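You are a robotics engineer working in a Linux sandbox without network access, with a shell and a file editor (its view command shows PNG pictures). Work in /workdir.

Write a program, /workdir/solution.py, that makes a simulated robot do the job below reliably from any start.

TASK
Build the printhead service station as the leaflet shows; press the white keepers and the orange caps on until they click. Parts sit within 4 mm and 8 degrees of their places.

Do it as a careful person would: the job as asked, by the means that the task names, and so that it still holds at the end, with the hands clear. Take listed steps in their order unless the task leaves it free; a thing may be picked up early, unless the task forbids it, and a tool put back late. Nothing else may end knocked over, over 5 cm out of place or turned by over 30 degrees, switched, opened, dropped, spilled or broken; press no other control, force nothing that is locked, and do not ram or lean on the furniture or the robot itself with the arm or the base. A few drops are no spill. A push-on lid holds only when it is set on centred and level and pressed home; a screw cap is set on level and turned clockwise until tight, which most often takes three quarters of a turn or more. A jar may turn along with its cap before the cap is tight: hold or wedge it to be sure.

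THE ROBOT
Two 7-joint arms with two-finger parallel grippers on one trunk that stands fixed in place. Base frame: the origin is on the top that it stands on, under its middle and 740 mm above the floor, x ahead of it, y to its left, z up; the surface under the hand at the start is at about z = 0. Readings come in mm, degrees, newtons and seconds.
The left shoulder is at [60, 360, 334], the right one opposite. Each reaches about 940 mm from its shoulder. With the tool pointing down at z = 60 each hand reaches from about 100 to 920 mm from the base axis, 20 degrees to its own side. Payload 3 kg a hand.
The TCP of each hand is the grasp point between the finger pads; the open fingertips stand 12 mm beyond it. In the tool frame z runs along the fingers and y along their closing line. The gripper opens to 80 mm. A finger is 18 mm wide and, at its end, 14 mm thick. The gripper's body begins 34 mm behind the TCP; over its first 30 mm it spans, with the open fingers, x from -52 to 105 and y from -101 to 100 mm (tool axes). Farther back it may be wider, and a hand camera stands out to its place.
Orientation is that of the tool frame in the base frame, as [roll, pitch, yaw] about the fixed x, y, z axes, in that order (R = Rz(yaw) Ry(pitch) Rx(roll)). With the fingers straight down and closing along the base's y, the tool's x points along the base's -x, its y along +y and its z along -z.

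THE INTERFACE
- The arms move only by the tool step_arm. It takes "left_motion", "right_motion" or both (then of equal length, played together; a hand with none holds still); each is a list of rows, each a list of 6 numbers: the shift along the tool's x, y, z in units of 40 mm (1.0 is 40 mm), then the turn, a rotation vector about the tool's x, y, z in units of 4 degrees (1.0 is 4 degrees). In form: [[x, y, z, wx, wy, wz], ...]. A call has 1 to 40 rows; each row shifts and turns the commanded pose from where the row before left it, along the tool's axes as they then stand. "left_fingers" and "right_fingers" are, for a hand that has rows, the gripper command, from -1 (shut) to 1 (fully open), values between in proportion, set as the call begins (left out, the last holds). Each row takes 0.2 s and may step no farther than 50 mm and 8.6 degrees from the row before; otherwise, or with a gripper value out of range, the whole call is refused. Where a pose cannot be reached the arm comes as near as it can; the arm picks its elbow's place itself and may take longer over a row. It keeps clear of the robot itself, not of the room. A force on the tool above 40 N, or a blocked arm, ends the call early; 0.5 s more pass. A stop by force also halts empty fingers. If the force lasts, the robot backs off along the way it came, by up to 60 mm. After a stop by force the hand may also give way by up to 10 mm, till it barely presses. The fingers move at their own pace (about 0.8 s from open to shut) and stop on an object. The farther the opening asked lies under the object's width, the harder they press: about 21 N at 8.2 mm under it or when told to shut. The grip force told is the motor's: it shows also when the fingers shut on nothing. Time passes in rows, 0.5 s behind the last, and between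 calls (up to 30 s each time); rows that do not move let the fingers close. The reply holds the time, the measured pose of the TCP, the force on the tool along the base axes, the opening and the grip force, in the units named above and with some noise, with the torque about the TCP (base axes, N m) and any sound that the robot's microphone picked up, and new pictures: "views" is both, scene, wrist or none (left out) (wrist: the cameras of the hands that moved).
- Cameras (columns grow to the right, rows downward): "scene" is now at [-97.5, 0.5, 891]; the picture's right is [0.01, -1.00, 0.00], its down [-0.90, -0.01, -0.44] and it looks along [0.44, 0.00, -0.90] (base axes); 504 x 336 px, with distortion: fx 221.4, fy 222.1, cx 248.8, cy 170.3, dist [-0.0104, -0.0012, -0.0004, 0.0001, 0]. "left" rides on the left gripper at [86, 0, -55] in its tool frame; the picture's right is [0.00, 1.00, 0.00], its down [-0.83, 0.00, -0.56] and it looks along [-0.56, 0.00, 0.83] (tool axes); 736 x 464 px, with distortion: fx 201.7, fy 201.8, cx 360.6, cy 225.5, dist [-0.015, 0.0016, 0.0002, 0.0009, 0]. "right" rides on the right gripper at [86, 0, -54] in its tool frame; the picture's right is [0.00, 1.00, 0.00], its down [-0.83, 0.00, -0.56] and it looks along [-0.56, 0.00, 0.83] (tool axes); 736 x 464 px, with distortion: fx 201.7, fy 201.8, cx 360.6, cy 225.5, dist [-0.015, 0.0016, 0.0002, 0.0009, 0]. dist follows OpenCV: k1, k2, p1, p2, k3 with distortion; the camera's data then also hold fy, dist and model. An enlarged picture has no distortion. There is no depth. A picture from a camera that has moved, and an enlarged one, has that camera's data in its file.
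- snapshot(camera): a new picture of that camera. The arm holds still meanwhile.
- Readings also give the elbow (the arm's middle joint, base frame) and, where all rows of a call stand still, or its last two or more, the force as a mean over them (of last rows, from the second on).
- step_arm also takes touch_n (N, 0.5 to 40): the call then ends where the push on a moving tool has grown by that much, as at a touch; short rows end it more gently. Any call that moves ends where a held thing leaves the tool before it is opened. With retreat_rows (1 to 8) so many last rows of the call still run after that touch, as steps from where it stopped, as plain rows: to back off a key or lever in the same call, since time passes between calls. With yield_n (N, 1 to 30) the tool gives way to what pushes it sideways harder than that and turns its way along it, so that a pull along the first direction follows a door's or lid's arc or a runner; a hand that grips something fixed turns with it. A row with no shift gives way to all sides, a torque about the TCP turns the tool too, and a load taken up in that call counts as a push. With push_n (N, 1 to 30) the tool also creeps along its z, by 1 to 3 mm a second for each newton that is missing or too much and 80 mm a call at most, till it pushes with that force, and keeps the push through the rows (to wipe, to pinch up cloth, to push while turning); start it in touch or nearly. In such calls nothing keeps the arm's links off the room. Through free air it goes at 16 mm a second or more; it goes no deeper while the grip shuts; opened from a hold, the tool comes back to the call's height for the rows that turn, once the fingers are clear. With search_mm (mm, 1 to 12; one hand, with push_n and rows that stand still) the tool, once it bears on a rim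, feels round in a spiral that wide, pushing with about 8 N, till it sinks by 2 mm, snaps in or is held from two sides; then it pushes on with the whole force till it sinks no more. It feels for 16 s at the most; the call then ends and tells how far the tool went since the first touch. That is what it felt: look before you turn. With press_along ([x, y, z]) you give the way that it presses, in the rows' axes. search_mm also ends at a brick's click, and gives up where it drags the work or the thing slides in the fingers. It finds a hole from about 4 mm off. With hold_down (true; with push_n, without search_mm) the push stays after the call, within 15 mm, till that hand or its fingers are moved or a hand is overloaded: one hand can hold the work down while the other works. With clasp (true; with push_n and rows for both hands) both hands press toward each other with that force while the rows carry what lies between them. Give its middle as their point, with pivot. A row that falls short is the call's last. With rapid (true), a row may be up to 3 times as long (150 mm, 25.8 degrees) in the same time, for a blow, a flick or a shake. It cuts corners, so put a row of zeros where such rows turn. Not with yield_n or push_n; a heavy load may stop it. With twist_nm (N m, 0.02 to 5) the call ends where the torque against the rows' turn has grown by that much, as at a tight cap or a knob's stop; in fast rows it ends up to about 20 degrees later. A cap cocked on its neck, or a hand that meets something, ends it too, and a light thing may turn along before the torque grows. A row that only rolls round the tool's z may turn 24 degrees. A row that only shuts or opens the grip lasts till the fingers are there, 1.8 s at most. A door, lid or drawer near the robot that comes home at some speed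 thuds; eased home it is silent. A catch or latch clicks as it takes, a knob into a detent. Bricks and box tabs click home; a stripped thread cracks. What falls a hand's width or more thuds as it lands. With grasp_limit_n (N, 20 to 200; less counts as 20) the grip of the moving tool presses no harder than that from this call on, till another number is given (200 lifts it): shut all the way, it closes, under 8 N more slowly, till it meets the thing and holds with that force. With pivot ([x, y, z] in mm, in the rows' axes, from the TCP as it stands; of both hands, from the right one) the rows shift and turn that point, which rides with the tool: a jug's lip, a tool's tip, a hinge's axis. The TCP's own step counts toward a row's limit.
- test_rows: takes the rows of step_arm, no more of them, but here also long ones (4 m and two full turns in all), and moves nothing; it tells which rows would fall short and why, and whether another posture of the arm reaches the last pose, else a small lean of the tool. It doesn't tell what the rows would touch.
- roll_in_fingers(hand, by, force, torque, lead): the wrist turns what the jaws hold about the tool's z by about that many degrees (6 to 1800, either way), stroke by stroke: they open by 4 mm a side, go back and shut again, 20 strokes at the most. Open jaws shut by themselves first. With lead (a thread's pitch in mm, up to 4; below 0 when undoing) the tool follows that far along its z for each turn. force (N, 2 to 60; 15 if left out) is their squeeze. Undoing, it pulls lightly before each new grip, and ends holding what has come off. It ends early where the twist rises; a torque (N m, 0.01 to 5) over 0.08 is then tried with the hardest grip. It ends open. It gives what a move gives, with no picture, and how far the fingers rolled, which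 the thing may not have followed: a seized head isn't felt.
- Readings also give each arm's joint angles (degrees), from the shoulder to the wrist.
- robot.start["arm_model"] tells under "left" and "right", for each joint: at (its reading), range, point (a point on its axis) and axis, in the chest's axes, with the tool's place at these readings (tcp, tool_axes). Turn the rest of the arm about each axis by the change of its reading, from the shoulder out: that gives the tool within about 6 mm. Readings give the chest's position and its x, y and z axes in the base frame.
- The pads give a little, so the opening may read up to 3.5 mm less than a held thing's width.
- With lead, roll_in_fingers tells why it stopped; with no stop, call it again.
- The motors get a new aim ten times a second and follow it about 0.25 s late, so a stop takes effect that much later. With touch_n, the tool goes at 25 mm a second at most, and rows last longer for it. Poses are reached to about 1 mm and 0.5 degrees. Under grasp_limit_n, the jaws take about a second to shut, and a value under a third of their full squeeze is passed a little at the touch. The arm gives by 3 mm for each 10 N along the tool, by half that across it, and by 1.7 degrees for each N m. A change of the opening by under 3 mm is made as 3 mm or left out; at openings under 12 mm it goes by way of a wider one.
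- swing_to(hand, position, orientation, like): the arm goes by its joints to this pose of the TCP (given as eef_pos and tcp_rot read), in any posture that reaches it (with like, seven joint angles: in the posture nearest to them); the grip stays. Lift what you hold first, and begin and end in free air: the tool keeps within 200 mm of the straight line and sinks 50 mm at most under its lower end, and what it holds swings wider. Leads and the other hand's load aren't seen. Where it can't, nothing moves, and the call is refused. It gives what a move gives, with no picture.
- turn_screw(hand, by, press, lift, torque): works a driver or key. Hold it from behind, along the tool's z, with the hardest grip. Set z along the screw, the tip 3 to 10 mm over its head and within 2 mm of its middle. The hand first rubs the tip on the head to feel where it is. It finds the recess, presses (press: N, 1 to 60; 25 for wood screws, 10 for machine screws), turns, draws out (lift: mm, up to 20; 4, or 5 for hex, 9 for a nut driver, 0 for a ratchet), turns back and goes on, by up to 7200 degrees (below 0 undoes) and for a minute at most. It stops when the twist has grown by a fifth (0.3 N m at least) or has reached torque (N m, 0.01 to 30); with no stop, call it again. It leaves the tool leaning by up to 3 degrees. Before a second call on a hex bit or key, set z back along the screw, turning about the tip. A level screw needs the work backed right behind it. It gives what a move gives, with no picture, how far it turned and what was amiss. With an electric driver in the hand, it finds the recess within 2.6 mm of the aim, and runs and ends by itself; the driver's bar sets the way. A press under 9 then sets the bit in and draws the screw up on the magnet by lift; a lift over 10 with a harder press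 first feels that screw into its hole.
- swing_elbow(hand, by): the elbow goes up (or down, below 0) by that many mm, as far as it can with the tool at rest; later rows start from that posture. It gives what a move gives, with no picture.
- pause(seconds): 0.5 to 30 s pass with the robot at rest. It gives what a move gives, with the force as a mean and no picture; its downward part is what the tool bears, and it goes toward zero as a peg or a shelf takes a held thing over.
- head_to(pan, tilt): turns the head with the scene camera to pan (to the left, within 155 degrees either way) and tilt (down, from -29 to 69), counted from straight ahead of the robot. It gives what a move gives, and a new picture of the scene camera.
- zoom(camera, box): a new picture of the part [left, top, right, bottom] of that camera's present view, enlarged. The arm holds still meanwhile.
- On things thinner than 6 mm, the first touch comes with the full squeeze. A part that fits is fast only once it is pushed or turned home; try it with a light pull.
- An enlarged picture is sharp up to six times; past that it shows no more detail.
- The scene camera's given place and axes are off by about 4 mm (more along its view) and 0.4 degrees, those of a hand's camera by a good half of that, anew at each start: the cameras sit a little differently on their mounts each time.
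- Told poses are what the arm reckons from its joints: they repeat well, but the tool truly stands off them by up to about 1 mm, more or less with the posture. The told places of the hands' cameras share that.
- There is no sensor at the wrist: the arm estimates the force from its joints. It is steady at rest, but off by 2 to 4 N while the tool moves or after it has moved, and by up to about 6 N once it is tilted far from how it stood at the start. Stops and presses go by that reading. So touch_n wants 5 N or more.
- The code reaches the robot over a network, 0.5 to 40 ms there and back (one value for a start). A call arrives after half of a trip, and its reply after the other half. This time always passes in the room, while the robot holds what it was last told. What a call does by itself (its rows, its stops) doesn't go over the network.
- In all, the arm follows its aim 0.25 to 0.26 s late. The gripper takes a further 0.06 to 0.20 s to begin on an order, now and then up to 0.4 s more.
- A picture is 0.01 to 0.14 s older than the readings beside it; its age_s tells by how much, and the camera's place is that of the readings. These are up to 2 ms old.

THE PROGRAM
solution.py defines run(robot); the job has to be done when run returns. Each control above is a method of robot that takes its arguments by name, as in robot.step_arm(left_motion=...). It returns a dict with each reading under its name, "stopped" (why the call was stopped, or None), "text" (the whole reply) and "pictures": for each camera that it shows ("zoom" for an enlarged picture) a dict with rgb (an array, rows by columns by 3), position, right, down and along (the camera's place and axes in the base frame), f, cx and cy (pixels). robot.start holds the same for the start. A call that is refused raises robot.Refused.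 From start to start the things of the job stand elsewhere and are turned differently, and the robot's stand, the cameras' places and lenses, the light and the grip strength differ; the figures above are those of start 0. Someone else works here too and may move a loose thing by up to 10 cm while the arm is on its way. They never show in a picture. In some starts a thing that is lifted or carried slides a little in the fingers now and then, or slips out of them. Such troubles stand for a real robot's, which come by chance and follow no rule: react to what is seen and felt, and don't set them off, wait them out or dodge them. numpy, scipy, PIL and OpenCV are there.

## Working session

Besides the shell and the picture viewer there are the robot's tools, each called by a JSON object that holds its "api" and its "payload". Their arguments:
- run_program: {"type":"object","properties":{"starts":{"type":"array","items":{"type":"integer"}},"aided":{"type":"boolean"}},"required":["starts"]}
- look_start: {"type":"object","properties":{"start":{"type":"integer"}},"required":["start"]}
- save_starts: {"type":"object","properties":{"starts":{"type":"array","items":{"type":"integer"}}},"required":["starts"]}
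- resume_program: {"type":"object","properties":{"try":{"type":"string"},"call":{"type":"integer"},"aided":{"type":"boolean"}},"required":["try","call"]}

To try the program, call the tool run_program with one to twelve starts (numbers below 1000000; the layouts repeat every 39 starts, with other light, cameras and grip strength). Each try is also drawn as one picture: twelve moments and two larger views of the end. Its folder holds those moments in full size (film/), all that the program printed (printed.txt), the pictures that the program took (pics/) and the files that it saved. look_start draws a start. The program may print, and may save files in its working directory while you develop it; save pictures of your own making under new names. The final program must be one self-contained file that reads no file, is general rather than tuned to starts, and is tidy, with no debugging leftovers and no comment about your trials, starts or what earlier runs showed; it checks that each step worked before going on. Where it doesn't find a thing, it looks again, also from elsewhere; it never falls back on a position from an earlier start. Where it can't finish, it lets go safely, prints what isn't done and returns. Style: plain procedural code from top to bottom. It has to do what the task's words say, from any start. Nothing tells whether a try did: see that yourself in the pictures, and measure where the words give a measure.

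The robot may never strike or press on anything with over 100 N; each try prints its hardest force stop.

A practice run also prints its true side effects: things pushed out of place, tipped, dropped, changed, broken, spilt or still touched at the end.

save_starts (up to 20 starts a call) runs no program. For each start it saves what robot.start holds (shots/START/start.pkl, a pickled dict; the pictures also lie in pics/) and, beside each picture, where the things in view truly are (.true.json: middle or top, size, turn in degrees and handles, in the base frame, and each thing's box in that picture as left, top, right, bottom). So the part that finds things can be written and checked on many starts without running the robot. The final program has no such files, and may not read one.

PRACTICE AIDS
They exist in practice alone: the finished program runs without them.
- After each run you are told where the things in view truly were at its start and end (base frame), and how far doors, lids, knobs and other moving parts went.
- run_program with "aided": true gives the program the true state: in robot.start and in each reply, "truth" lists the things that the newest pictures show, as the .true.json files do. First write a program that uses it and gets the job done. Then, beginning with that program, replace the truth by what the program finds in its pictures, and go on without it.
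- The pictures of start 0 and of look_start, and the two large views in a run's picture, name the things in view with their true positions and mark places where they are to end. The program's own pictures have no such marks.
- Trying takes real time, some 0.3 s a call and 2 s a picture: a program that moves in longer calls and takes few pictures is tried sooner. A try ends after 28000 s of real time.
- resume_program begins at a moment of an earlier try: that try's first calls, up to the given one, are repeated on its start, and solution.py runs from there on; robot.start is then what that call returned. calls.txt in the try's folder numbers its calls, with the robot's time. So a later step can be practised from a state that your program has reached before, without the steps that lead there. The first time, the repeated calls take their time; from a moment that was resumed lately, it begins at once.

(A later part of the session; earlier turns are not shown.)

```bash
cd /workdir; cat src/a_geom.py src/a_parts.py src/b_arm.py
```

```text
"""Builds the printhead service station with the two arms, guided by the hand cameras."""

import itertools

import cv2
import numpy as np
from scipy.sparse.csgraph import dijkstra
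from scipy.spatial import ConvexHull
from scipy.spatial.transform import Rotation
from scipy.stats import theilslopes

HANDS = ("left", "right")
RANDOM = np.random.default_rng(0)


# ---------------------------------------------------------------- poses (4 x 4, mm and degrees)


def shift(x=0.0, y=0.0, z=0.0):
    pose = np.eye(4)
    pose[:3, 3] = x, y, z
    return pose


def spin(x=0.0, y=0.0, z=0.0):
    pose = np.eye(4)
    pose[:3, :3] = cv2.Rodrigues(np.radians([x, y, z]))[0]
    return pose


def frame(axes, position):
    pose = shift(*position)
    pose[:3, :3] = Rotation.from_matrix(np.transpose(axes)).as_matrix()
    return pose


def pointing_down(heading, tilt=0.0):
    """A tool orientation: the camera's side faces the heading, and a positive tilt lifts that side."""
    return spin(z=heading) @ spin(x=180) @ spin(y=tilt)


def inverse(pose):
    return np.linalg.inv(pose)


def apply(pose, points):
    points = np.asarray(points, float)
    moved = points @ np.swapaxes(pose[..., :3, :3], -1, -2)
    return moved + (pose[..., :3, 3] if points.ndim == 1 else pose[..., None, :3, 3])


def nudged(pose, step):
    """The pose shifted by step[:3] and turned about its own origin by step[3:], in the outer axes."""
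    result = spin(*step[3:]) @ pose
    result[:3, 3] = pose[:3, 3] + step[:3]
    return result


def step_between(first, second):
    turn = Rotation.from_matrix(second[:3, :3] @ first[:3, :3].T).as_rotvec(degrees=True)
    return np.r_[second[:3, 3] - first[:3, 3], turn]


def near(first, second, mm, degrees):
    step = step_between(first, second)
    return np.linalg.norm(step[:3]) < mm and np.linalg.norm(step[3:]) < degrees


def heading_of(vector):
    return np.degrees(np.arctan2(vector[1], vector[0]))


def unit(vectors):
    return vectors / np.maximum(np.linalg.norm(vectors, axis=-1, keepdims=True), 1e-9)


# ---------------------------------------------------------------- blocks, for keeping clear of things

CUBE = np.array(list(itertools.product((-1, 1), repeat=3)), float)


def block(x0, x1, y0, y1, z0, z1):
    """A block, as the matrix that maps CUBE onto it."""
    return shift((x0 + x1) / 2, (y0 + y1) / 2, (z0 + z1) / 2) @ np.diag([(x1 - x0) / 2, (y1 - y0) / 2, (z1 - z0) / 2, 1])


def drum(x, y, radius, height):
    return [shift(x, y) @ spin(z=turn) @ block(-radius, radius, -0.42 * radius, 0.42 * radius, 0, height)
            for turn in (0, 45, 90, 135)]


def point_gaps(points, blocks):
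    """The distance from each point to the nearest block."""
    half = np.linalg.norm(blocks[:, :3, :3], axis=1)
    local = apply(inverse(blocks), points.reshape(-1, 3))
    outside = np.maximum(np.abs(local) - 1, 0) * half[:, None]
    return np.sqrt((outside ** 2).sum(axis=2).min(axis=0)).reshape(points.shape[:-1])


def block_gaps(first, second):
    """For each of the first blocks, the least gap to the second ones along a separating axis."""
    one, other = np.broadcast_arrays(first[:, None, :3].swapaxes(-1, -2), second[None, :, :3].swapaxes(-1, -2))
    crossed = np.cross(one[:, :, :3, None], other[:, :, None, :3]).reshape(len(first), len(second), 9, 3)
    axes = unit(np.concatenate([one[:, :, :3], other[:, :, :3], crossed], axis=2)).swapaxes(-1, -2)
    apart = np.abs((one[:, :, 3:] - other[:, :, 3:]) @ axes)[:, :, 0]
    return (apart - np.abs(one[:, :, :3] @ axes).sum(axis=2) - np.abs(other[:, :, :3] @ axes).sum(axis=2)).max(axis=2).min(axis=1)


def lowest(blocks):
    return apply(blocks, CUBE)[..., 2].min()


# ---------------------------------------------------------------- shapes of convex solids, for seeing things


def layers(*rectangles, at=(0, 0)):
    """Corners of a solid through level rectangles, each given as (length, width, height)."""
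    return [(at[0] + i * length / 2, at[1] + j * width / 2, z)
            for length, width, z in rectangles for i in (-1, 1) for j in (-1, 1)]


def discs(*circles, at=(0, 0)):
    """Corners of a round solid through level circles, each given as (radius, height)."""
    return [(at[0] + r * np.cos(a), at[1] + r * np.sin(a), z)
            for r, z in circles for a in np.radians(np.arange(0, 360, 15))]


def walls(length, width, thick, low, high, chamfer, at=(0, 0)):
    """Four mitred walls round an opening, chamfered at the mouth."""
    profile = [(0, low), (thick, low), (thick, high), (chamfer, high), (0, high - chamfer)]
    corners = [(-1, -1), (1, -1), (1, 1), (-1, 1), (-1, -1)]
    return [[(at[0] + i * (length / 2 + out), at[1] + j * (width / 2 + out), z) for i, j in ends for out, z in profile]
            for ends in zip(corners, corners[1:])]


def ring(inner, outer, low, high, at=(0, 0)):
    angles = np.radians(np.arange(0, 361, 20))
    return [[(at[0] + r * np.cos(a), at[1] + r * np.sin(a), z) for a in ends for r in (inner, outer) for z in (low, high)]
            for ends in zip(angles, angles[1:])]


def make_shape(solids):
    points, planes, starts, edges, normals = [], [], [], [], []
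    for corners in solids:
        hull = ConvexHull(np.array(corners, float))
        faces, face_of = np.unique(hull.equations.round(4) + 0.0, axis=0, return_inverse=True)
        for triangle, others in enumerate(hull.neighbors):
            for k, other in enumerate(others):
                if triangle < other and face_of[triangle] != face_of[other]:
                    edges.append(np.delete(hull.simplices[triangle], k) + len(points))
                    normals.append(hull.equations[[triangle, other], :3])
        starts.append(len(planes))
        planes.extend(faces)
        points.extend(corners)
    return dict(solids=[np.array(s, float) for s in solids], points=np.array(points, float), planes=np.array(planes),
                starts=np.array(starts), edges=np.array(edges), normals=np.array(normals))


def cast(shape, pose, origin, rays):
    """How far each ray runs before it meets the shape (inf if it misses), and the face's normal there."""
    planes, starts = shape["planes"].astype(np.float32), shape["starts"]
    slope = (rays @ pose[:3, :3]).astype(np.float32) @ planes[:, :3].T
    slope[slope == 0] = 1e-9
    run = -(planes[:, :3] @ apply(inverse(pose), origin) + planes[:, 3]).astype(np.float32) / slope
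    entering = np.where(slope < 0, run, -np.inf)
    enter = np.maximum.reduceat(entering, starts, axis=1)
    leave = np.minimum.reduceat(np.where(slope > 0, run, np.inf), starts, axis=1)
    depth = np.where((enter < leave) & (enter > 0), enter, np.inf).min(axis=1)
    return depth, planes[np.argmax(entering == depth[:, None], axis=1), :3]


# ---------------------------------------------------------------- the parts, each with its origin under its middle

FLOOR = 5.8
WELL, POSTS, WIPER_POCKETS = (-86, 0), ((0, 0), (96, 0)), ((-36, -16), (-36, 16))
CAP_POCKETS = (-28.5, -9.5, 9.5, 28.5)
RIMS = [block(-19.9, 116, -39.9, -37.2, 5.6, 14.5), block(-19.9, 116, 37.2, 39.9, 5.6, 14.5),
        block(113.2, 116, -37.2, 37.2, 5.6, 14.5)]


def make_kind(colour, size, solids, hold=0.0, blocks=None, is_round=False):
    """hold is the height at which the finger pads take the upright part."""
    whole = block(-size[0] / 2, size[0] / 2, -size[1] / 2, size[1] / 2, 0, size[2])
    return dict(colour=colour, size=np.array(size, float), shape=make_shape(solids), hold=hold,
                blocks=np.array(blocks or [whole]), round=is_round)


KINDS = {
    "chassis": make_kind(
        "black", (232, 80, 42),
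        [layers((231.7, 79.8, 2.8), (231.7, 79.8, 5.6)), *apply(np.array(RIMS), CUBE), *walls(36.8, 52.8, 3, 5.6, 20, 1.5, WELL),
         *(wall for at in WIPER_POCKETS for wall in walls(12.6, 24.6, 3, 5.6, 15, 1.2, at)),
         *(discs((3, 5.6), (3, 40.5), (1.8, 42), at=at) for at in POSTS)],
        blocks=[block(-116, 116, -40, 40, 0, 6), *RIMS, block(-107.4, -64.6, -29.4, 29.4, 0, 20),
                block(-45.3, -26.7, -31.3, 31.3, 0, 15), *(block(x - 3, x + 3, -3, 3, 0, 42) for x, _ in POSTS)]),
    "pad": make_kind("pale", (36, 52, 28), [layers((34.3, 50.3, 0), (36, 52, 0.85), (36, 52, 27), (34, 50, 28))], 22.5),
    "hood": make_kind(
        "grey", (49, 65, 34),
        [*walls(43.6, 59.6, 2.6, 0, 34, 0.01), *(layers((43.6, 3, 30), (43.6, 3, 34), at=(0, y)) for y in range(-20, 21, 10))], 23),
    "spring": make_kind("grey", (12, 12, 20), [discs((5.4, 0), (6, 0.8), (6, 19.2), (5.4, 20))], 16, is_round=True),
    "wiper": make_kind(
        "green", (12, 24, 31),
        [layers((10.5, 22.5, 0), (12, 24, 0.75), (12, 24, 21)), layers((3.2, 22, 21), (1.4, 22, 31))], 20.5,
        blocks=[block(-6, 6, -12, 12, 0, 21), block(-1.6, 1.6, -11, 11, 21, 31)]),
    "sled": make_kind(
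        "blue", (115, 36, 11),
        [layers((78, 36, 0), (78, 36, 6)), *(wall for x in CAP_POCKETS for wall in walls(13.6, 28.6, 3, 6, 11, 1.2, (x, 0))),
         *ring(3.35, 9.5, 0, 5.5, (-48, 0)), *ring(3.35, 9.5, 0, 5.5, (48, 0))], 7,
        blocks=[block(-39, 39, -18, 18, 0, 11), block(-57.5, 57.5, -9.5, 9.5, 0, 5.5)]),
    "keeper": make_kind("pale", (14, 14, 14), [discs((7, 0), (7, 13), (6, 14))], 12, is_round=True),
    "cap": make_kind(
        "orange", (13, 28, 18), [layers((11.4, 26.4, 0), (13, 28, 0.8), (13, 28, 15)), *walls(8.2, 23.2, 2.4, 15, 18, 1)], 13),
}

# The leaflet's steps: each part with its seat in the chassis's frame.
STEPS = [("pad", shift(*WELL, FLOOR)), ("hood", shift(*WELL, FLOOR)),
         *(("spring", shift(*at, FLOOR)) for at in POSTS), *(("wiper", shift(*at, FLOOR)) for at in WIPER_POCKETS),
         ("sled", shift(48, 0, FLOOR + 20)), *(("keeper", shift(*at, FLOOR + 26)) for at in POSTS),
         *(("cap", shift(48 + x, 0, FLOOR + 26)) for x in CAP_POCKETS)]

# How a part can rest, give or take half a turn about the upright.
RESTS = [spin(), spin(x=180), spin(y=90), spin(y=-90), spin(x=90), spin(x=-90)]


def resting(kind, turn, x=0.0, y=0.0, level=0.0):
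    """The pose of a part that is turned so, with its middle over (x, y) and its lowest point on the level."""
    middle = apply(turn, [0, 0, KINDS[kind]["size"][2] / 2])
    return shift(x - middle[0], y - middle[1], level - apply(turn, KINDS[kind]["shape"]["points"])[:, 2].min()) @ turn


def middle_of(thing):
    return apply(thing["pose"], [0, 0, KINDS[thing["kind"]]["size"][2] / 2])


def blocks_of(thing):
    return thing["pose"] @ KINDS[thing["kind"]]["blocks"]


# ---------------------------------------------------------------- the robot's own build

MOUNT = shift(85.55, 0, -54.2) @ spin(z=90) @ spin(x=-34.23)
PALM = [block(-24, 24, -101, 101, -45, -34), block(-32, 32, -103, 103, -105, -42), block(-52, -28, -40, 40, -90, -38),
        block(30, 88, -35, 35, -105, -47), block(88, 98, -35, 35, -105, -51), block(98, 106, -35, 35, -105, -60)]
FINGER = [block(-9, 9, 0, 14.5, -7, 12), shift(0, 15.5, -5.9) @ spin(x=31) @ block(-10.5, 10.5, -8, 0, -22, 0),
          block(-11.5, 11.5, 8, 27.5, -35, -22)]
STAND = [*drum(0, 0, 48, 88), block(-140, 72, -27, 27, 88, 110), shift(0, 0, 108) @ spin(y=-8) @ block(-22, 18, -16, 16, 0, 800),
         *(piece for y in (-360, 360) for piece in
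           (*drum(60, y, 72, 140), block(-95, 76, y - 94, y + 94, 0, 22), block(-95, 60, y - 72, y + 72, 0, 105)))]

# Sharp edges of one finger, as pairs of ends (x, y out from the pad's face, z in the tool frame).
FINGER_LINES = np.array([
    [(8.93, 9.36, -5.87), (8.83, 9.41, 7.76)], [(7.14, 9.76, 11.01), (7.1, -0.49, 10.79)],
    [(-8.69, 8.06, -5.68), (-8.8, 0.1, -5.41)], [(-8.8, 0.1, -5.41), (-8.66, -0.04, 0.66)],
    [(8.74, 7.97, -6.01), (-7.51, 7.97, -6.04)], [(8.77, 14.41, -5.89), (8.79, 14.29, 7.6)],
    [(8.82, 15.93, -6.18), (10.14, 23.25, -19.19)], [(-8.83, 8.22, -6.64), (-10.06, 15.01, -18.12)],
    [(7.2, 14.46, 11.0), (7.38, 10.5, 10.89)]])


def hand_blocks(opening):
    return np.array([spin(z=side) @ shift(y=opening / 2) @ piece for side in (0, 180) for piece in FINGER] + PALM)


# ---------------------------------------------------------------- the arms' kinematics


def read_arm(reading, hand):
    """The arm's joint axes in the base frame and balls that cover its links, in the posture that the model is told for."""
    model, chest = reading["arm_model"][hand], frame(reading["chest axes"], reading["chest position"])
    point, axis = apply(chest, model["point"]), unit(np.array(model["axis"]) @ chest[:3, :3].T)
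    tool = chest @ frame(model["tool_axes"], model["tcp"])
    shoulder, elbow, wrist = point[1], point[3], point[4]
    forearm = axis[4] * np.sign(axis[4] @ (elbow - wrist))
    bulge = -np.sign(shoulder[1]) * 85 * axis[5]
    balls = [*((0, shoulder - [0, 0, drop], 57) for drop in (60, 120, 180)),
             *((0, shoulder + aside * axis[1], 56) for aside in (-73, 0, 73)),
             *((2, shoulder + part * (point[2] - shoulder), 57) for part in (0.3, 0.55, 0.8)),
             *((2, elbow + aside * axis[3], 57) for aside in (-55, 55)),
             *((4, wrist + up * forearm, 56) for up in (200, 260, 320)),
             *((4, wrist + up * forearm + bulge, radius) for up, radius in ((0, 47), (65, 42), (130, 38))),
             (5, wrist, 53), *((5, apply(tool, [0, 0, z]), 47) for z in (-240, -195)),
             (6, apply(tool, [0, 0, -145]), 48), *((6, apply(tool, [x, 0, -125]), 30) for x in (-55, 55)),
             *((6, apply(tool, [0, y, -68]), 36) for y in (-72, -36, 0, 36, 72)),
             (6, apply(tool, [75, 0, -75]), 34), (6, apply(tool, [-32, 0, -60]), 28),
             *((6, apply(tool, [0, y, -8]), 22) for y in (-45, 0, 45))]
    link, centre, radius = (np.array(column) for column in zip(*balls))
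    return dict(at=np.array(model["at"]), range=np.array(model["range"]), point=point, axis=axis, tool=tool,
                link=link, centre=np.c_[centre, np.ones(len(link))], radius=radius, in_hand=np.arange(len(link)) >= len(link) - 10)


def joint_motion(arm, joint, radians):
    cross = np.cross(np.eye(3), arm["axis"][joint])
    angle = np.asarray(radians)[..., None, None]
    motion = np.zeros(angle.shape[:-2] + (4, 4)) + np.eye(4)
    motion[..., :3, :3] += np.sin(angle) * cross + (1 - np.cos(angle)) * cross @ cross
    motion[..., :3, 3] = arm["point"][joint] - motion[..., :3, :3] @ arm["point"][joint]
    return motion


def link_motions(arm, postures):
    """How each of the seven links has moved from the model's posture."""
    turns = np.radians(postures - arm["at"])
    motions = itertools.accumulate((joint_motion(arm, k, turns[..., k]) for k in range(7)), np.matmul)
    return np.stack(list(motions), axis=-3)


def angle_about(axis, first, second):
    return np.arctan2(np.cross(first, second) @ axis, (first * second).sum(-1) - (first @ axis) * (second @ axis))


def two_turns(outer, inner, first, second, branch):
    """The turns about two square axes, the inner one first, that carry one vector onto the other."""
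    with np.errstate(invalid="ignore"):
        aside = branch * np.sqrt((first ** 2).sum(-1) - (second @ outer) ** 2 - (first @ inner) ** 2)
    between = np.outer(second @ outer, outer) + np.outer(first @ inner, inner) + np.outer(aside, np.cross(outer, inner))
    return angle_about(outer, between, second), angle_about(inner, first, between)


def postures_for(arm, tool):
    """Joint angles within range that give this tool pose, for the last joint in steps of three degrees."""
    point, axis = arm["point"], arm["axis"]
    last = np.radians(np.arange(*arm["range"][6], 3.0) - arm["at"][6])
    q7, wrist_branch, shoulder_branch = (grid.ravel() for grid in np.meshgrid(last, (-1, 1), (-1, 1)))
    sixth = tool @ inverse(arm["tool"]) @ joint_motion(arm, 6, -q7)
    shoulder = apply(inverse(sixth), point[1]) - point[4]
    upper, fore = (v - (v @ axis[3]) * axis[3] for v in (point[1] - point[3], point[4] - point[3]))
    with np.errstate(invalid="ignore"):
        inside = np.arccos((upper @ upper + fore @ fore - (shoulder ** 2).sum(-1)) / (2 * np.linalg.norm(upper) * np.linalg.norm(fore)))
    q4 = angle_about(axis[3], fore, upper) - inside
    q5, q6 = two_turns(axis[4], axis[5], shoulder, apply(joint_motion(arm, 3, -q4), point[1]) - point[4], wrist_branch)
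    third = (sixth @ joint_motion(arm, 5, -q6) @ joint_motion(arm, 4, -q5) @ joint_motion(arm, 3, -q4))[:, :3, :3]
    q1, q2 = two_turns(axis[0], axis[1], np.tile(axis[2], (len(q7), 1)), third @ axis[2], shoulder_branch)
    rest = (joint_motion(arm, 1, -q2) @ joint_motion(arm, 0, -q1))[:, :3, :3] @ third
    q3 = angle_about(axis[2], axis[3], rest @ axis[3])
    middle = arm["range"].mean(axis=1)
    postures = (np.degrees(np.stack([q1, q2, q3, q4, q5, q6, q7], axis=1)) + arm["at"] - middle + 180) % 360 - 180 + middle
    return postures[joint_room(arm, postures) > 0]


def joint_room(arm, postures):
    return np.minimum(postures - arm["range"][:, 0], arm["range"][:, 1] - postures).min(axis=-1)


def ball_centres(arm, postures):
    return np.einsum("...bij,bj->...bi", link_motions(arm, postures)[..., arm["link"], :3, :], arm["centre"])


def posture_of(world, hand):
    return np.array(world["now"][hand + "_joint angles"])


def tool_of(world, hand):
    pose = shift(*world["now"][hand + "_eef_pos"])
    pose[:3, :3] = Rotation.from_euler("xyz", world["now"][hand + "_tcp_rot"], degrees=True).as_matrix()
    return pose


def other_hand(hand):
    return HANDS[hand == "left"]


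def side_of(hand):
    return 1 if hand == "left" else -1


# ---------------------------------------------------------------- keeping clear


def obstacles(world, without=None):
    things = [blocks_of(thing) for thing in world["things"] if thing is not without and thing is not world["held"]]
    return np.concatenate([STAND, world["room"], *things])


def clearance(world, hand, postures, blocks, with_hand=True):
    """The least gap in each posture between the arm and the bench, the blocks, its own foot and the other arm."""
    arm, other = world["arms"][hand], world["arms"][other_hand(hand)]
    centres, radius = ball_centres(arm, postures), arm["radius"]
    loose = (arm["link"] > 0) & (with_hand | ~arm["in_hand"])
    room = np.minimum(point_gaps(centres[:, loose], blocks), centres[:, loose, 2]) - radius[loose]
    front, foot = arm["link"] > 3, arm["link"] == 0
    own = np.linalg.norm(centres[:, front, None] - centres[:, None, foot], axis=3) - radius[front, None] - radius[foot]
    beside = ball_centres(other, world["other posture"][hand])
    mutual = np.linalg.norm(centres[:, :, None] - beside, axis=3) - radius[:, None] - other["radius"]
    return np.minimum(room.min(axis=1), np.minimum(own.min(axis=(1, 2)), mutual.min(axis=(1, 2))))


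def strain(world, hand, postures, blocks):
    """How awkward each posture is: little room to things and to the joints' ends, a twisted arm."""
    gap, room = clearance(world, hand, postures, blocks, with_hand=False), joint_room(world["arms"][hand], postures)
    cost = 150 / np.maximum(gap + 5, 1) + 80 / (room + 2) + np.abs(postures) @ [0.02, 0.01, 0.04, 0, 0.03, 0, 0]
    return np.where((gap > 2) & (room > 1.5), cost, np.inf)


def stances(world, hand, tool, opening, blocks, rise):
    """Postures at some height over the tool pose from which the arm can come straight down to it, with their costs."""
    arm, pieces = world["arms"][hand], tool @ hand_blocks(opening)
    gaps = block_gaps(pieces, blocks)
    if gaps.min() < 0.3 or lowest(pieces) < 0.5 or block_gaps(shift(z=rise) @ pieces, blocks).min() < min(gaps.min(), 4):
        return np.zeros((0, 7)), np.zeros(0)
    low, high = postures_for(arm, tool), postures_for(arm, shift(z=rise) @ tool)
    if not len(low) or not len(high):
        return np.zeros((0, 7)), np.zeros(0)
    apart = np.linalg.norm(high[:, None] - low, axis=2)
    below = np.argmin(apart, axis=1)
    costs = (strain(world, hand, high, blocks) + strain(world, hand, low, blocks)[below]) / 2 + 0.2 * apart.min(axis=1)
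    usable = np.isfinite(costs) & (apart.min(axis=1) < 10 + 0.7 * rise)
    return high[usable], costs[usable] + 40 / (gaps[:6].min() + 1) + 80 / (gaps[6:].min() + 1)


def best_stance(choices, start):
    postures, costs = choices
    if not len(costs):
        return np.inf, None
    costs = costs + 0.04 * np.abs(postures - start).max(axis=1)
    return costs.min(), postures[np.argmin(costs)]


def swing_is_clear(world, hand, first, second, blocks, margin):
    arm = world["arms"][hand]
    way = np.linspace(first, second, int(np.abs(second - first).max() / 3) + 3)
    places = apply(link_motions(arm, way)[:, 6], arm["tool"][:3, 3])
    stray = np.linalg.norm(places - np.linspace(places[0], places[-1], len(way)), axis=1).max()
    floor = min(places[0, 2], places[-1, 2])
    if stray > 160 or places[:, 2].min() < max(floor - 30, min(floor - 3, 90)):
        return False
    gaps = clearance(world, hand, way, blocks)
    return gaps.min() >= min(margin, gaps[0] - 1, gaps[-1] - 1)


def plan_swings(world, hand, goal, barred):
    """Postures on a clear way to the goal, each reached from the one before by an even turn of all joints."""
    arm, blocks, start = world["arms"][hand], obstacles(world), posture_of(world, hand)
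    nodes, verdicts = [start, goal], {}
    for end, rise in itertools.product((start, goal), (50, 130)):
        lifted = postures_for(arm, shift(z=rise) @ link_motions(arm, end)[6] @ arm["tool"])
        nodes += sorted(lifted, key=lambda posture: np.linalg.norm(posture - end))[:1]
    for spread, margin in ((12, 18), (20, 14), (30, 10), (45, 8)):
        tries = start + RANDOM.random((400, 1)) * (goal - start) + RANDOM.normal(0, spread, (400, 7))
        tries = tries[(joint_room(arm, tries) > 3) & (apply(link_motions(arm, tries)[:, 6], arm["tool"][:3, 3])[:, 2] > 110)]
        nodes += list(tries[clearance(world, hand, tries, blocks) > 25][:25])
        lengths = 40 + np.linalg.norm((np.array(nodes)[:, None] - nodes) * [1, 1.5, 1, 1.5, 0.7, 1, 0.3], axis=2)
        verdicts = {pair: True for pair, clear in verdicts.items() if clear}
        for _ in range(250):
            before = dijkstra(lengths, indices=1, return_predecessors=True)[1]
            if before[0] < 0:
                break
            route = [0]
            while route[-1] != 1:
                route.append(before[route[-1]])
            for pair in zip(route, route[1:]):
                first, second = nodes[pair[0]], nodes[pair[1]]
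                refused = any(np.abs(np.r_[first, second] - swing).max() < 3 for swing in barred)
                if not verdicts.get(pair) and (refused or not swing_is_clear(world, hand, first, second, blocks, margin)):
                    lengths[pair], lengths[pair[::-1]] = 0, 0
                    break
                verdicts[pair] = True
            else:
                return [nodes[k] for k in route[1:]]
    return None
```

```bash
cd /workdir; cat src/c_edges.py src/d_move.py src/f_plan.py
```

```text
# ---------------------------------------------------------------- fitting shapes to the edges in pictures

EDGE_STEP = 0.35


def project(view, points):
    seen = apply(inverse(view["eye"]), points)
    return view["f"] * seen[..., :2] / np.maximum(seen[..., 2:], 1.0) + view["centre"]


def rays_through(view, pixels):
    flat = (np.asarray(pixels, float) - view["centre"]) / view["f"]
    return unit(np.concatenate([flat, np.ones_like(flat[..., :1])], axis=-1) @ view["eye"][:3, :3].T)


def on_level(view, pixels, height):
    rays, eye = rays_through(view, pixels), view["eye"][:3, 3]
    return eye + rays * (height - eye[2]) / np.minimum(rays[..., 2:], -1e-3)


def in_picture(view, pixels, border):
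    rows, columns = view["rgb"].shape[:2]
    return ((pixels >= border) & (pixels <= np.array([columns, rows]) - 1 - border)).all(axis=-1)


def across(view, points, directions):
    along = unit(project(view, points + 0.01 * unit(directions)) - project(view, points))
    return along[:, ::-1] * [1, -1]


def sample(image, pixels):
    pixels = pixels.astype(np.float32)
    return cv2.remap(image, pixels[..., 0], pixels[..., 1], cv2.INTER_LINEAR, borderMode=cv2.BORDER_REPLICATE)


def visible_edges(view, shape, pose, others):
    """Points (in the shape's frame) on those of its edges that show past the other shapes, with their directions."""
    eye = view["eye"][:3, 3]
    ends = shape["points"][shape["edges"]]
    facing = np.einsum("eij,ej->ei", shape["normals"], apply(inverse(pose), eye) - ends[:, 0]) > 0
    sharp = np.einsum("ej,ej->e", shape["normals"][:, 0], shape["normals"][:, 1]) < 0.9
    ends = ends[(facing[:, 0] != facing[:, 1]) | (facing[:, 0] & sharp)]
    length = np.linalg.norm(np.diff(project(view, apply(pose, ends)), axis=1)[:, 0], axis=1)
    counts = np.clip(np.ceil(length / np.clip(length.sum() / 150, 3, 9)), 1, 150).astype(int)
    directions = np.repeat(ends[:, 1] - ends[:, 0], counts, axis=0)
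    part = np.concatenate([(np.arange(n) + 0.5) / n for n in counts])
    points = np.repeat(ends[:, 0], counts, axis=0) + part[:, None] * directions
    keep = in_picture(view, project(view, apply(pose, points)), 4)
    points, directions = points[keep], directions[keep]
    placed = apply(pose, points)
    pixels, normals = project(view, placed), across(view, placed, directions @ pose[:3, :3].T)
    distance = np.linalg.norm(placed - eye, axis=1)
    (one, one_normal), (two, two_normal) = (cast(shape, pose, eye, rays_through(view, pixels + side * normals))
                                            for side in (-0.3, 0.3))
    slack = 0.3 + 2 * distance / view["f"]
    folded = (np.einsum("ij,ij->i", one_normal, two_normal) < 0.9) & (np.minimum(one, two) > distance - slack)
    stepped = (np.maximum(one, two) > distance + 2 * slack) & (np.minimum(one, two) > distance - slack - 2)
    keep = folded | stepped
    for other, other_pose in others:
        for side in (-3, 3):
            keep &= cast(other, other_pose, eye, rays_through(view, pixels + side * normals))[0] > distance - 0.5
    return points[keep], directions[keep]


def edge_candidates(view, pixels, normals, reach):
    """Offsets and clearness (0 to 1) of the picture's edges along each normal."""
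    offsets = np.arange(-reach - 2.0, reach + 3.0)
    line = pixels[:, None] + offsets[None, :, None] * normals[:, None]
    tangent = (normals[:, ::-1] * [1, -1])[:, None]
    profile = sum(sample(view["tone"], line + k * tangent) for k in (-2, 0, 2)) / 3
    slope = np.linalg.norm(profile[:, 2:] - profile[:, :-2], axis=2)
    before, middle, after = slope[:, :-2], slope[:, 1:-1], slope[:, 2:]
    bend = np.minimum(before - 2 * middle + after, -1e-6)
    clear = np.where((middle > before) & (middle >= after), middle ** 3 / (middle ** 3 + EDGE_STEP ** 3), 0.0)
    return offsets[2:-2] + np.clip(0.5 * (before - after) / bend, -1, 1), clear * np.sqrt(np.minimum(middle / (4 * EDGE_STEP), 1))


def edge_terms(views, edges_in, pose, spread):
    """For the model's edge points: how a step of the pose moves them, and the picture's edges near them."""
    found = []
    for view in views:
        points, directions = edges_in(view, pose)
        if len(points):
            pixels, normals = project(view, apply(pose, points)), across(view, apply(pose, points), directions @ pose[:3, :3].T)
            slopes = [((project(view, apply(nudged(pose, step), points)) - pixels) * normals).sum(axis=1) / 0.01
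                      for step in 0.01 * np.eye(6)]
            found.append((view, pixels, normals, np.transpose(slopes)))
    if not found:
        return None
    slopes = np.concatenate([entry[3] for entry in found])
    reach = int(np.clip(2.5 * np.linalg.norm(slopes * spread, axis=1).max(), 6, 90))
    offsets, clear = zip(*(edge_candidates(*entry[:3], reach) for entry in found))
    return slopes, np.concatenate(offsets), np.concatenate(clear)


def search_step(slopes, clear, spread):
    """The step, of many tried within the spread, that brings the most model points onto edges."""
    reach = clear.shape[1] // 2
    blur = max(1.2, reach / 14)
    kernel = np.exp(-0.5 * (np.subtract.outer(np.arange(2 * reach + 1), np.arange(2 * reach + 1)) / blur) ** 2)
    chosen = np.arange(0, len(slopes), len(slopes) // 300 + 1)
    support = np.pad((clear[chosen, :, None] * kernel).max(axis=1), ((0, 0), (1, 1)))
    steps = RANDOM.normal(0, 1, (5000, 6))
    columns = np.clip(np.rint(steps * spread @ slopes[chosen].T).astype(int) + reach + 1, 0, 2 * reach + 2)
    scores = support[np.arange(len(chosen)), columns].mean(axis=1) - 0.002 * (steps ** 2).sum(axis=1)
    return steps[np.argmax(scores)] * spread, blur


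def fit_edges(views, edges_in, start, spread):
    """The pose near the start whose edges best match the pictures, and the share of its edges that were found."""
    pose, spread, share = start, np.array(spread, float), 0.0
    for stage in range(3):
        terms = edge_terms(views, edges_in, pose, spread * (stage == 0))
        if terms is None:
            return start, 0.0
        slopes, offsets, clear = terms
        step, blur = search_step(slopes, clear, spread) if stage == 0 else (np.zeros(6), 1.2)
        for width in (1.5 * blur, blur, blur, 1.5, 1.0):
            weights = clear * np.exp(-0.5 * ((offsets - (slopes @ step)[:, None]) / width) ** 2)
            support = weights.sum(axis=1)
            targets = (weights * offsets).sum(axis=1) / np.maximum(support, 1e-9)
            trust = support / (support + 0.15)
            weighted = slopes.T * trust / (3 * width) ** 2
            step = np.linalg.solve(weighted @ slopes + np.diag(spread ** -2.0),
                                   weighted @ targets - step_between(start, pose) / spread ** 2)
            share = trust.mean()
        pose = nudged(pose, step)
    return pose, share


def fit_shape(view, shape, start, spread, others):
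    return fit_edges([view], lambda seen, pose: visible_edges(seen, shape, pose, others), start, spread)


# ---------------------------------------------------------------- moving and looking


def call(world, method, **arguments):
    reply = getattr(world["robot"], method)(**arguments)
    world["now"].update(reply)
    return reply


def rows_between(start, goal, stride):
    step = step_between(start, goal)
    count = int(np.ceil(max(np.linalg.norm(step[:3]) / stride, np.linalg.norm(step[3:]) / 6, 1)))
    return [np.r_[step[:3] @ axes / 40 / count, step[3:] @ axes / 4 / count].tolist()
            for axes in (nudged(start, step * k / count)[:3, :3] for k in range(count))]


def in_reach(world, hand, goal):
    rows = rows_between(world["aim"][hand], goal, 25)[:40]
    return "fall short" not in world["robot"].test_rows(**{hand + "_motion": rows})["text"]


def glide(world, hand, goal, stride=25.0, **options):
    """Moves the tool straight to the goal; tells whether it got there."""
    rows = rows_between(world["aim"][hand], goal, stride)
    for first in range(0, len(rows), 40):
        if call(world, "step_arm", **{hand + "_motion": rows[first:first + 40]}, **options)["stopped"]:
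            break
    arrived = not world["now"]["stopped"] and near(tool_of(world, hand), goal, 4, 2)
    world["aim"][hand] = goal if arrived else tool_of(world, hand)
    return arrived


def set_fingers(world, hand, opening, **options):
    command = float(np.clip(opening / 40 - 1, -1, 1))
    call(world, "step_arm", **{hand + "_motion": [[0.0] * 6] * 3, hand + "_fingers": command}, **options)


def swing(world, hand, goal):
    """Brings the arm to the posture by a clear way; tells whether it got there."""
    arm, barred = world["arms"][hand], []
    for _ in range(5):
        route = plan_swings(world, hand, goal, barred)
        if route is None:
            return False
        for posture in route:
            tool = link_motions(arm, posture)[6] @ arm["tool"]
            angles = Rotation.from_matrix(tool[:3, :3]).as_euler("xyz", degrees=True)
            try:
                call(world, "swing_to", hand=hand, position=tool[:3, 3].tolist(), orientation=angles.tolist(), like=posture.tolist())
            except world["robot"].Refused:
                barred.append(np.r_[posture_of(world, hand), posture])
                break
            if world["now"]["stopped"]:
                world["aim"][hand] = tool_of(world, hand)
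                return False
            world["aim"][hand] = tool
            if np.abs(posture_of(world, hand) - posture).max() > 15:
                break
        else:
            return True
    return False


def swing_to_pose(world, hand, tool):
    choices = stances(world, hand, tool, 80, obstacles(world), 0)
    posture = best_stance(choices, posture_of(world, hand))[1]
    return posture is not None and swing(world, hand, posture)


def parking_posture(arm, hand):
    postures = postures_for(arm, shift(430, 520 * side_of(hand), 330) @ pointing_down(180 + 20 * side_of(hand)))
    return postures[np.argmin(np.abs(postures[:, [0, 2, 4]]).sum(axis=1))]


def is_parked(world, hand):
    return np.abs(posture_of(world, hand) - world["other posture"][other_hand(hand)]).max() < 8


def park(world, hand):
    """Puts the arm aside, where it leaves the bench to the other one."""
    return is_parked(world, hand) or swing(world, hand, world["other posture"][other_hand(hand)])


def enlarge(world, hand, box):
    picture = call(world, "zoom", camera=hand, box=[float(edge) for edge in box])["pictures"]["zoom"]
    tool = frame([picture["right"], picture["down"], picture["along"]], picture["position"]) @ inverse(MOUNT)
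    tool[:3, 3] = (tool[:3, 3] + world["now"][hand + "_eef_pos"]) / 2
    return dict(rgb=picture["rgb"], tone=cv2.GaussianBlur(np.sqrt(picture["rgb"].astype(np.float32) + 4), (0, 0), 0.9),
                hand=hand, tool=tool, eye=tool @ world["mount"][hand], f=picture["f"],
                centre=np.array([picture["cx"], picture["cy"]]), opening=world["now"][hand + "_width"],
                postures={each: posture_of(world, each) for each in HANDS})


def look(world, hand, points, margin):
    """An enlarged picture from the hand's camera that holds the points, with a margin in mm round them."""
    lens = world["robot"].start["pictures"][hand]
    whole = np.array(lens["rgb"].shape[1::-1], float)
    camera = dict(eye=tool_of(world, hand) @ world["mount"][hand], f=lens["f"], centre=np.array([lens["cx"], lens["cy"]]))
    pixels = project(camera, (np.reshape(points, (-1, 1, 3)) + margin * np.r_[np.eye(3), -np.eye(3)]).reshape(-1, 3))
    half = whole / 2 * np.clip((np.ptp(pixels, axis=0) / whole).max(), 1 / 6, 0.7)
    middle = np.clip((pixels.min(axis=0) + pixels.max(axis=0)) / 2, half, whole - half)
    return enlarge(world, hand, np.r_[middle - half, middle + half])


def finger_edges(view, pose):
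    """Points on the fingers' sharp edges, in the frame of the camera as it should sit."""
    lines = np.concatenate([(FINGER_LINES + [0, view["opening"] / 2, 0]) * [1, side, 1] for side in (-1, 1)])
    lines = apply(inverse(MOUNT), lines)
    points = np.concatenate([np.linspace(first, second, 16)[1:-1] for first, second in lines])
    keep = in_picture(view, project(view, apply(pose, points)), 5)
    return points[keep], np.repeat(lines[:, 1] - lines[:, 0], 14, axis=0)[keep]


def calibrate_camera(world, hand):
    """Finds how the camera sits on its mount from where it sees the open fingers; tells whether they were found."""
    views = [dict(look(world, hand, apply(tool_of(world, hand), [0, side * 48, -3]), 19), eye=MOUNT) for side in (-1, 1)]
    pose, share = fit_edges(views, finger_edges, MOUNT, [2.5, 2.5, 2.5, 0.25, 0.25, 0.25])
    world["mount"][hand] = MOUNT @ inverse(pose) @ MOUNT
    note('calibrated', step_between(MOUNT, world['mount'][hand]), share)
    return share > 0.7


def make_world(robot):
    arms = {hand: read_arm(robot.start, hand) for hand in HANDS}
    world = dict(robot=robot, now=dict(robot.start), arms=arms, things=[], held=None, mount=dict.fromkeys(HANDS, MOUNT),
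                 room=leaflet_blocks(shift(445), 700), bench=(-700, 700), mishaps=0, dismissed=[], stale=True)
    world["bench tint"] = {}
    world["aim"] = {hand: tool_of(world, hand) for hand in HANDS}
    world["other posture"] = {other_hand(hand): parking_posture(arms[hand], hand) for hand in HANDS}
    return world


def leaflet_blocks(foot, width):
    """The leaning leaflet, from the middle of its lower edge, and the wall behind it."""
    return foot @ np.array([spin(y=35) @ block(0, 60, -width / 2, width / 2, 0, 330), block(195, 300, -1500, 1500, 0, 1500)])


# ---------------------------------------------------------------- choosing grasps and places

HOVER = 65.0
TILTS = (0, 8, -8, 16, -16, 24, -24, 34, -32, 42)
APPROACH_PLAY, RELEASE_PLAY = 10.0, 4.0


def grasps(thing):
    """Ways to take the part where it rests, as (cost, tool pose, width)."""
    kind, pose = KINDS[thing["kind"]], thing["pose"]
    blocks = blocks_of(thing)
    hold = apply(pose, [0, 0, kind["hold"] if pose[2, 2] > 0.9 else 0.62 * kind["size"][2]])
    if pose[2, 2] <= 0.9:
        hold[2] = max(middle_of(thing)[2], apply(blocks, CUBE)[..., 2].max() - 8)
    if kind["round"] and abs(pose[2, 2]) > 0.9:
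        closings = [(heading, 0) for heading in np.arange(0, 360, 22.5)]
    else:
        closings = [(heading_of(pose[:, k]) + side, k) for k in range(3) for side in (-90, 90)
                    if abs(pose[2, k]) < 0.3 and kind["size"][k] < 70]
    for (heading, k), tilt in itertools.product(closings, TILTS):
        centre = hold + (middle_of(thing) - hold) @ pose[:3, k] * pose[:3, k]
        tool = shift(*centre) @ pointing_down(heading, tilt) @ shift(z=-6)
        tool[2, 3] += max(lowest(blocks) + 1, hold[2] - 6) - lowest(tool @ FINGER[0])
        if block_gaps(tool @ np.array(PALM), blocks).min() > 1:
            yield 1.2 * abs(tilt) + 20 * (k == 2), tool, kind["size"][k]


def set_downs(kind, grip):
    """For a part held so: the quarter turns that it would still lack once set down, with the tool's tilt for that."""
    for axis, sign in itertools.product(range(3), (1, -1)):
        up = sign * grip[:3, axis]
        exact = np.degrees(np.arctan2(up[0], -up[2]))
        tilt = np.clip(exact, min(TILTS), max(TILTS))
        if abs(up[1]) < 0.2 and abs(exact - tilt) < 19 and (axis == 2 or not KINDS[kind]["round"] or axis == np.argmin(np.abs(grip[1, :2]))):
            yield (1 - sign if axis == 2 else 1), tilt


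def free_spots(world, hand, without=None):
    """A few places on the bench, far from other things, easy for the hand to reach and not far from the chassis."""
    spots = np.array([(x, y, 8) for x in range(200, 481, 20) for y in range(-440, 441, 20)], float)
    room = point_gaps(spots, obstacles(world, without))
    shoulder = np.linalg.norm(spots[:, :2] - world["arms"][hand]["point"][1, :2], axis=1)
    costs = (np.maximum(100 - room, 0) + 0.4 * np.maximum(np.abs(shoulder - 470) - 60, 0)
             + 0.1 * np.linalg.norm(spots - world["things"][0]["pose"][:3, 3], axis=1))
    chosen = []
    for k in np.argsort(costs):
        if room[k] > 45 and all(np.linalg.norm(spots[k] - spot) > 90 for spot in chosen):
            chosen.append(spots[k])
    return [spot[:2] for spot in chosen[:4]]


def settled(kind, pose):
    """Where a part comes to rest that is let go on the bench nearly level."""
    k = np.argmax(np.abs(pose[2, :3]))
    tipping = np.cross(pose[:3, k] * np.sign(pose[2, k]), [0, 0, 1])
    turn = spin(*np.degrees(np.arcsin(np.linalg.norm(tipping))) * unit(tipping)) @ shift(*-pose[:3, 3]) @ pose
    return resting(kind, turn, *middle_of(dict(kind=kind, pose=pose))[:2])


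def priced(world, hand, tool, opening, blocks, start):
    """The cost and the posture of hovering over the tool pose."""
    key = hand, opening, (tool.round(1) + 0.0).tobytes()
    if key not in world["stances"]:
        world["stances"][key] = stances(world, hand, tool, opening, blocks, HOVER)
    return best_stance(world["stances"][key], start)


def plan_seating(world, thing, seat, hold, start):
    """The best way to bring a part that is held so into its seat."""
    blocks, best = obstacles(world, thing), None
    for turn in np.arange(0, 360, 22.5) if KINDS[thing["kind"]]["round"] else (0, 180):
        goal = seat @ spin(z=turn)
        tool = world["things"][0]["pose"] @ goal @ inverse(hold["grip"])
        cost, posture = priced(world, hold["hand"], tool, hold["width"] + RELEASE_PLAY, blocks, start)
        if posture is not None and (best is None or cost < best["cost"]):
            best = dict(cost=cost, tool=tool, posture=posture, goal=goal)
    return best


def plan_set_down(world, thing, seat, hold, start, turns_left):
    """A way to put a part that is held so on the bench, so many turns from upright, where the next move can take it."""
    blocks, kind, grip = obstacles(world, thing), thing["kind"], hold["grip"]
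    turns = [pointing_down(heading, tilt) for left, tilt in set_downs(kind, grip) if left == turns_left for heading in range(0, 360, 30)]
    for spot in free_spots(world, hold["hand"], thing):
        options = []
        for turn in turns:
            tool = resting(kind, turn @ grip, *spot) @ inverse(grip)
            tool[2, 3] += np.clip(0.8 - lowest(tool @ hand_blocks(hold["width"])), 0, 2.5)
            cost, posture = priced(world, hold["hand"], tool, hold["width"] + APPROACH_PLAY, blocks, start)
            if posture is not None and block_gaps(tool @ grip @ KINDS[kind]["blocks"], blocks).min() > 20:
                options.append(dict(cost=cost, tool=tool, posture=posture, goal=None))
        for option in sorted(options, key=lambda option: option["cost"])[:4]:
            later = dict(thing, pose=settled(kind, option["tool"] @ grip), failed=[])
            future = dict(world, things=[later if other is thing else other for other in world["things"]], held=None)
            if seat is None or plan_move(future, later, seat, turns_left - 1):
                return option
    return None


def plan_release(world, thing, seat, hold, start, turns_left):
    """The release of a held part: in its seat for turns_left below zero, or else on the bench."""
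    if turns_left < 0:
        return plan_seating(world, thing, seat, hold, start)
    return plan_set_down(world, thing, seat, hold, start, turns_left)


def plan_move(world, thing, seat, turns_left):
    """The best grasp and release that take the part to its seat, or to a rest with so many turns to go."""
    if turns_left < 0 and thing["pose"][2, 2] < 0.9:
        return None
    blocks, best = obstacles(world, thing), None
    for extra, group in itertools.groupby(sorted(grasps(thing), key=lambda grasp: grasp[0]), key=lambda grasp: grasp[0]):
        picks = []
        if best and extra + 35 > best[0]:
            break
        for (_, tool, width), hand in itertools.product(group, HANDS):
            hold = dict(hand=hand, width=width, grip=inverse(tool) @ thing["pose"], tool=tool)
            tried = any(hand == other and near(tool, failed, 15, 6) for other, failed in thing["failed"])
            if not tried and (turns_left < 0 or turns_left in dict(set_downs(thing["kind"], hold["grip"]))):
                cost, hold["posture"] = priced(world, hand, tool, width + APPROACH_PLAY, blocks, posture_of(world, hand))
                if hold["posture"] is not None:
                    picks.append((cost + extra + 8 * (not is_parked(world, other_hand(hand))), hold))
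        for cost, hold in sorted(picks, key=lambda pick: pick[0])[:None if turns_left < 0 else 2]:
            if best and cost + (15 if turns_left < 0 else 35) > best[0]:
                break
            release = plan_release(world, thing, seat, hold, hold["posture"], turns_left)
            if release and (best is None or cost + release["cost"] < best[0]):
                best = cost + release["cost"], hold, release
    return best and best[1:]


def plan_transfer(world, thing, seat):
    world["stances"] = {}
    return next(filter(None, (plan_move(world, thing, seat, turns_left) for turns_left in (-1, 0, 1, 2))), None)
```

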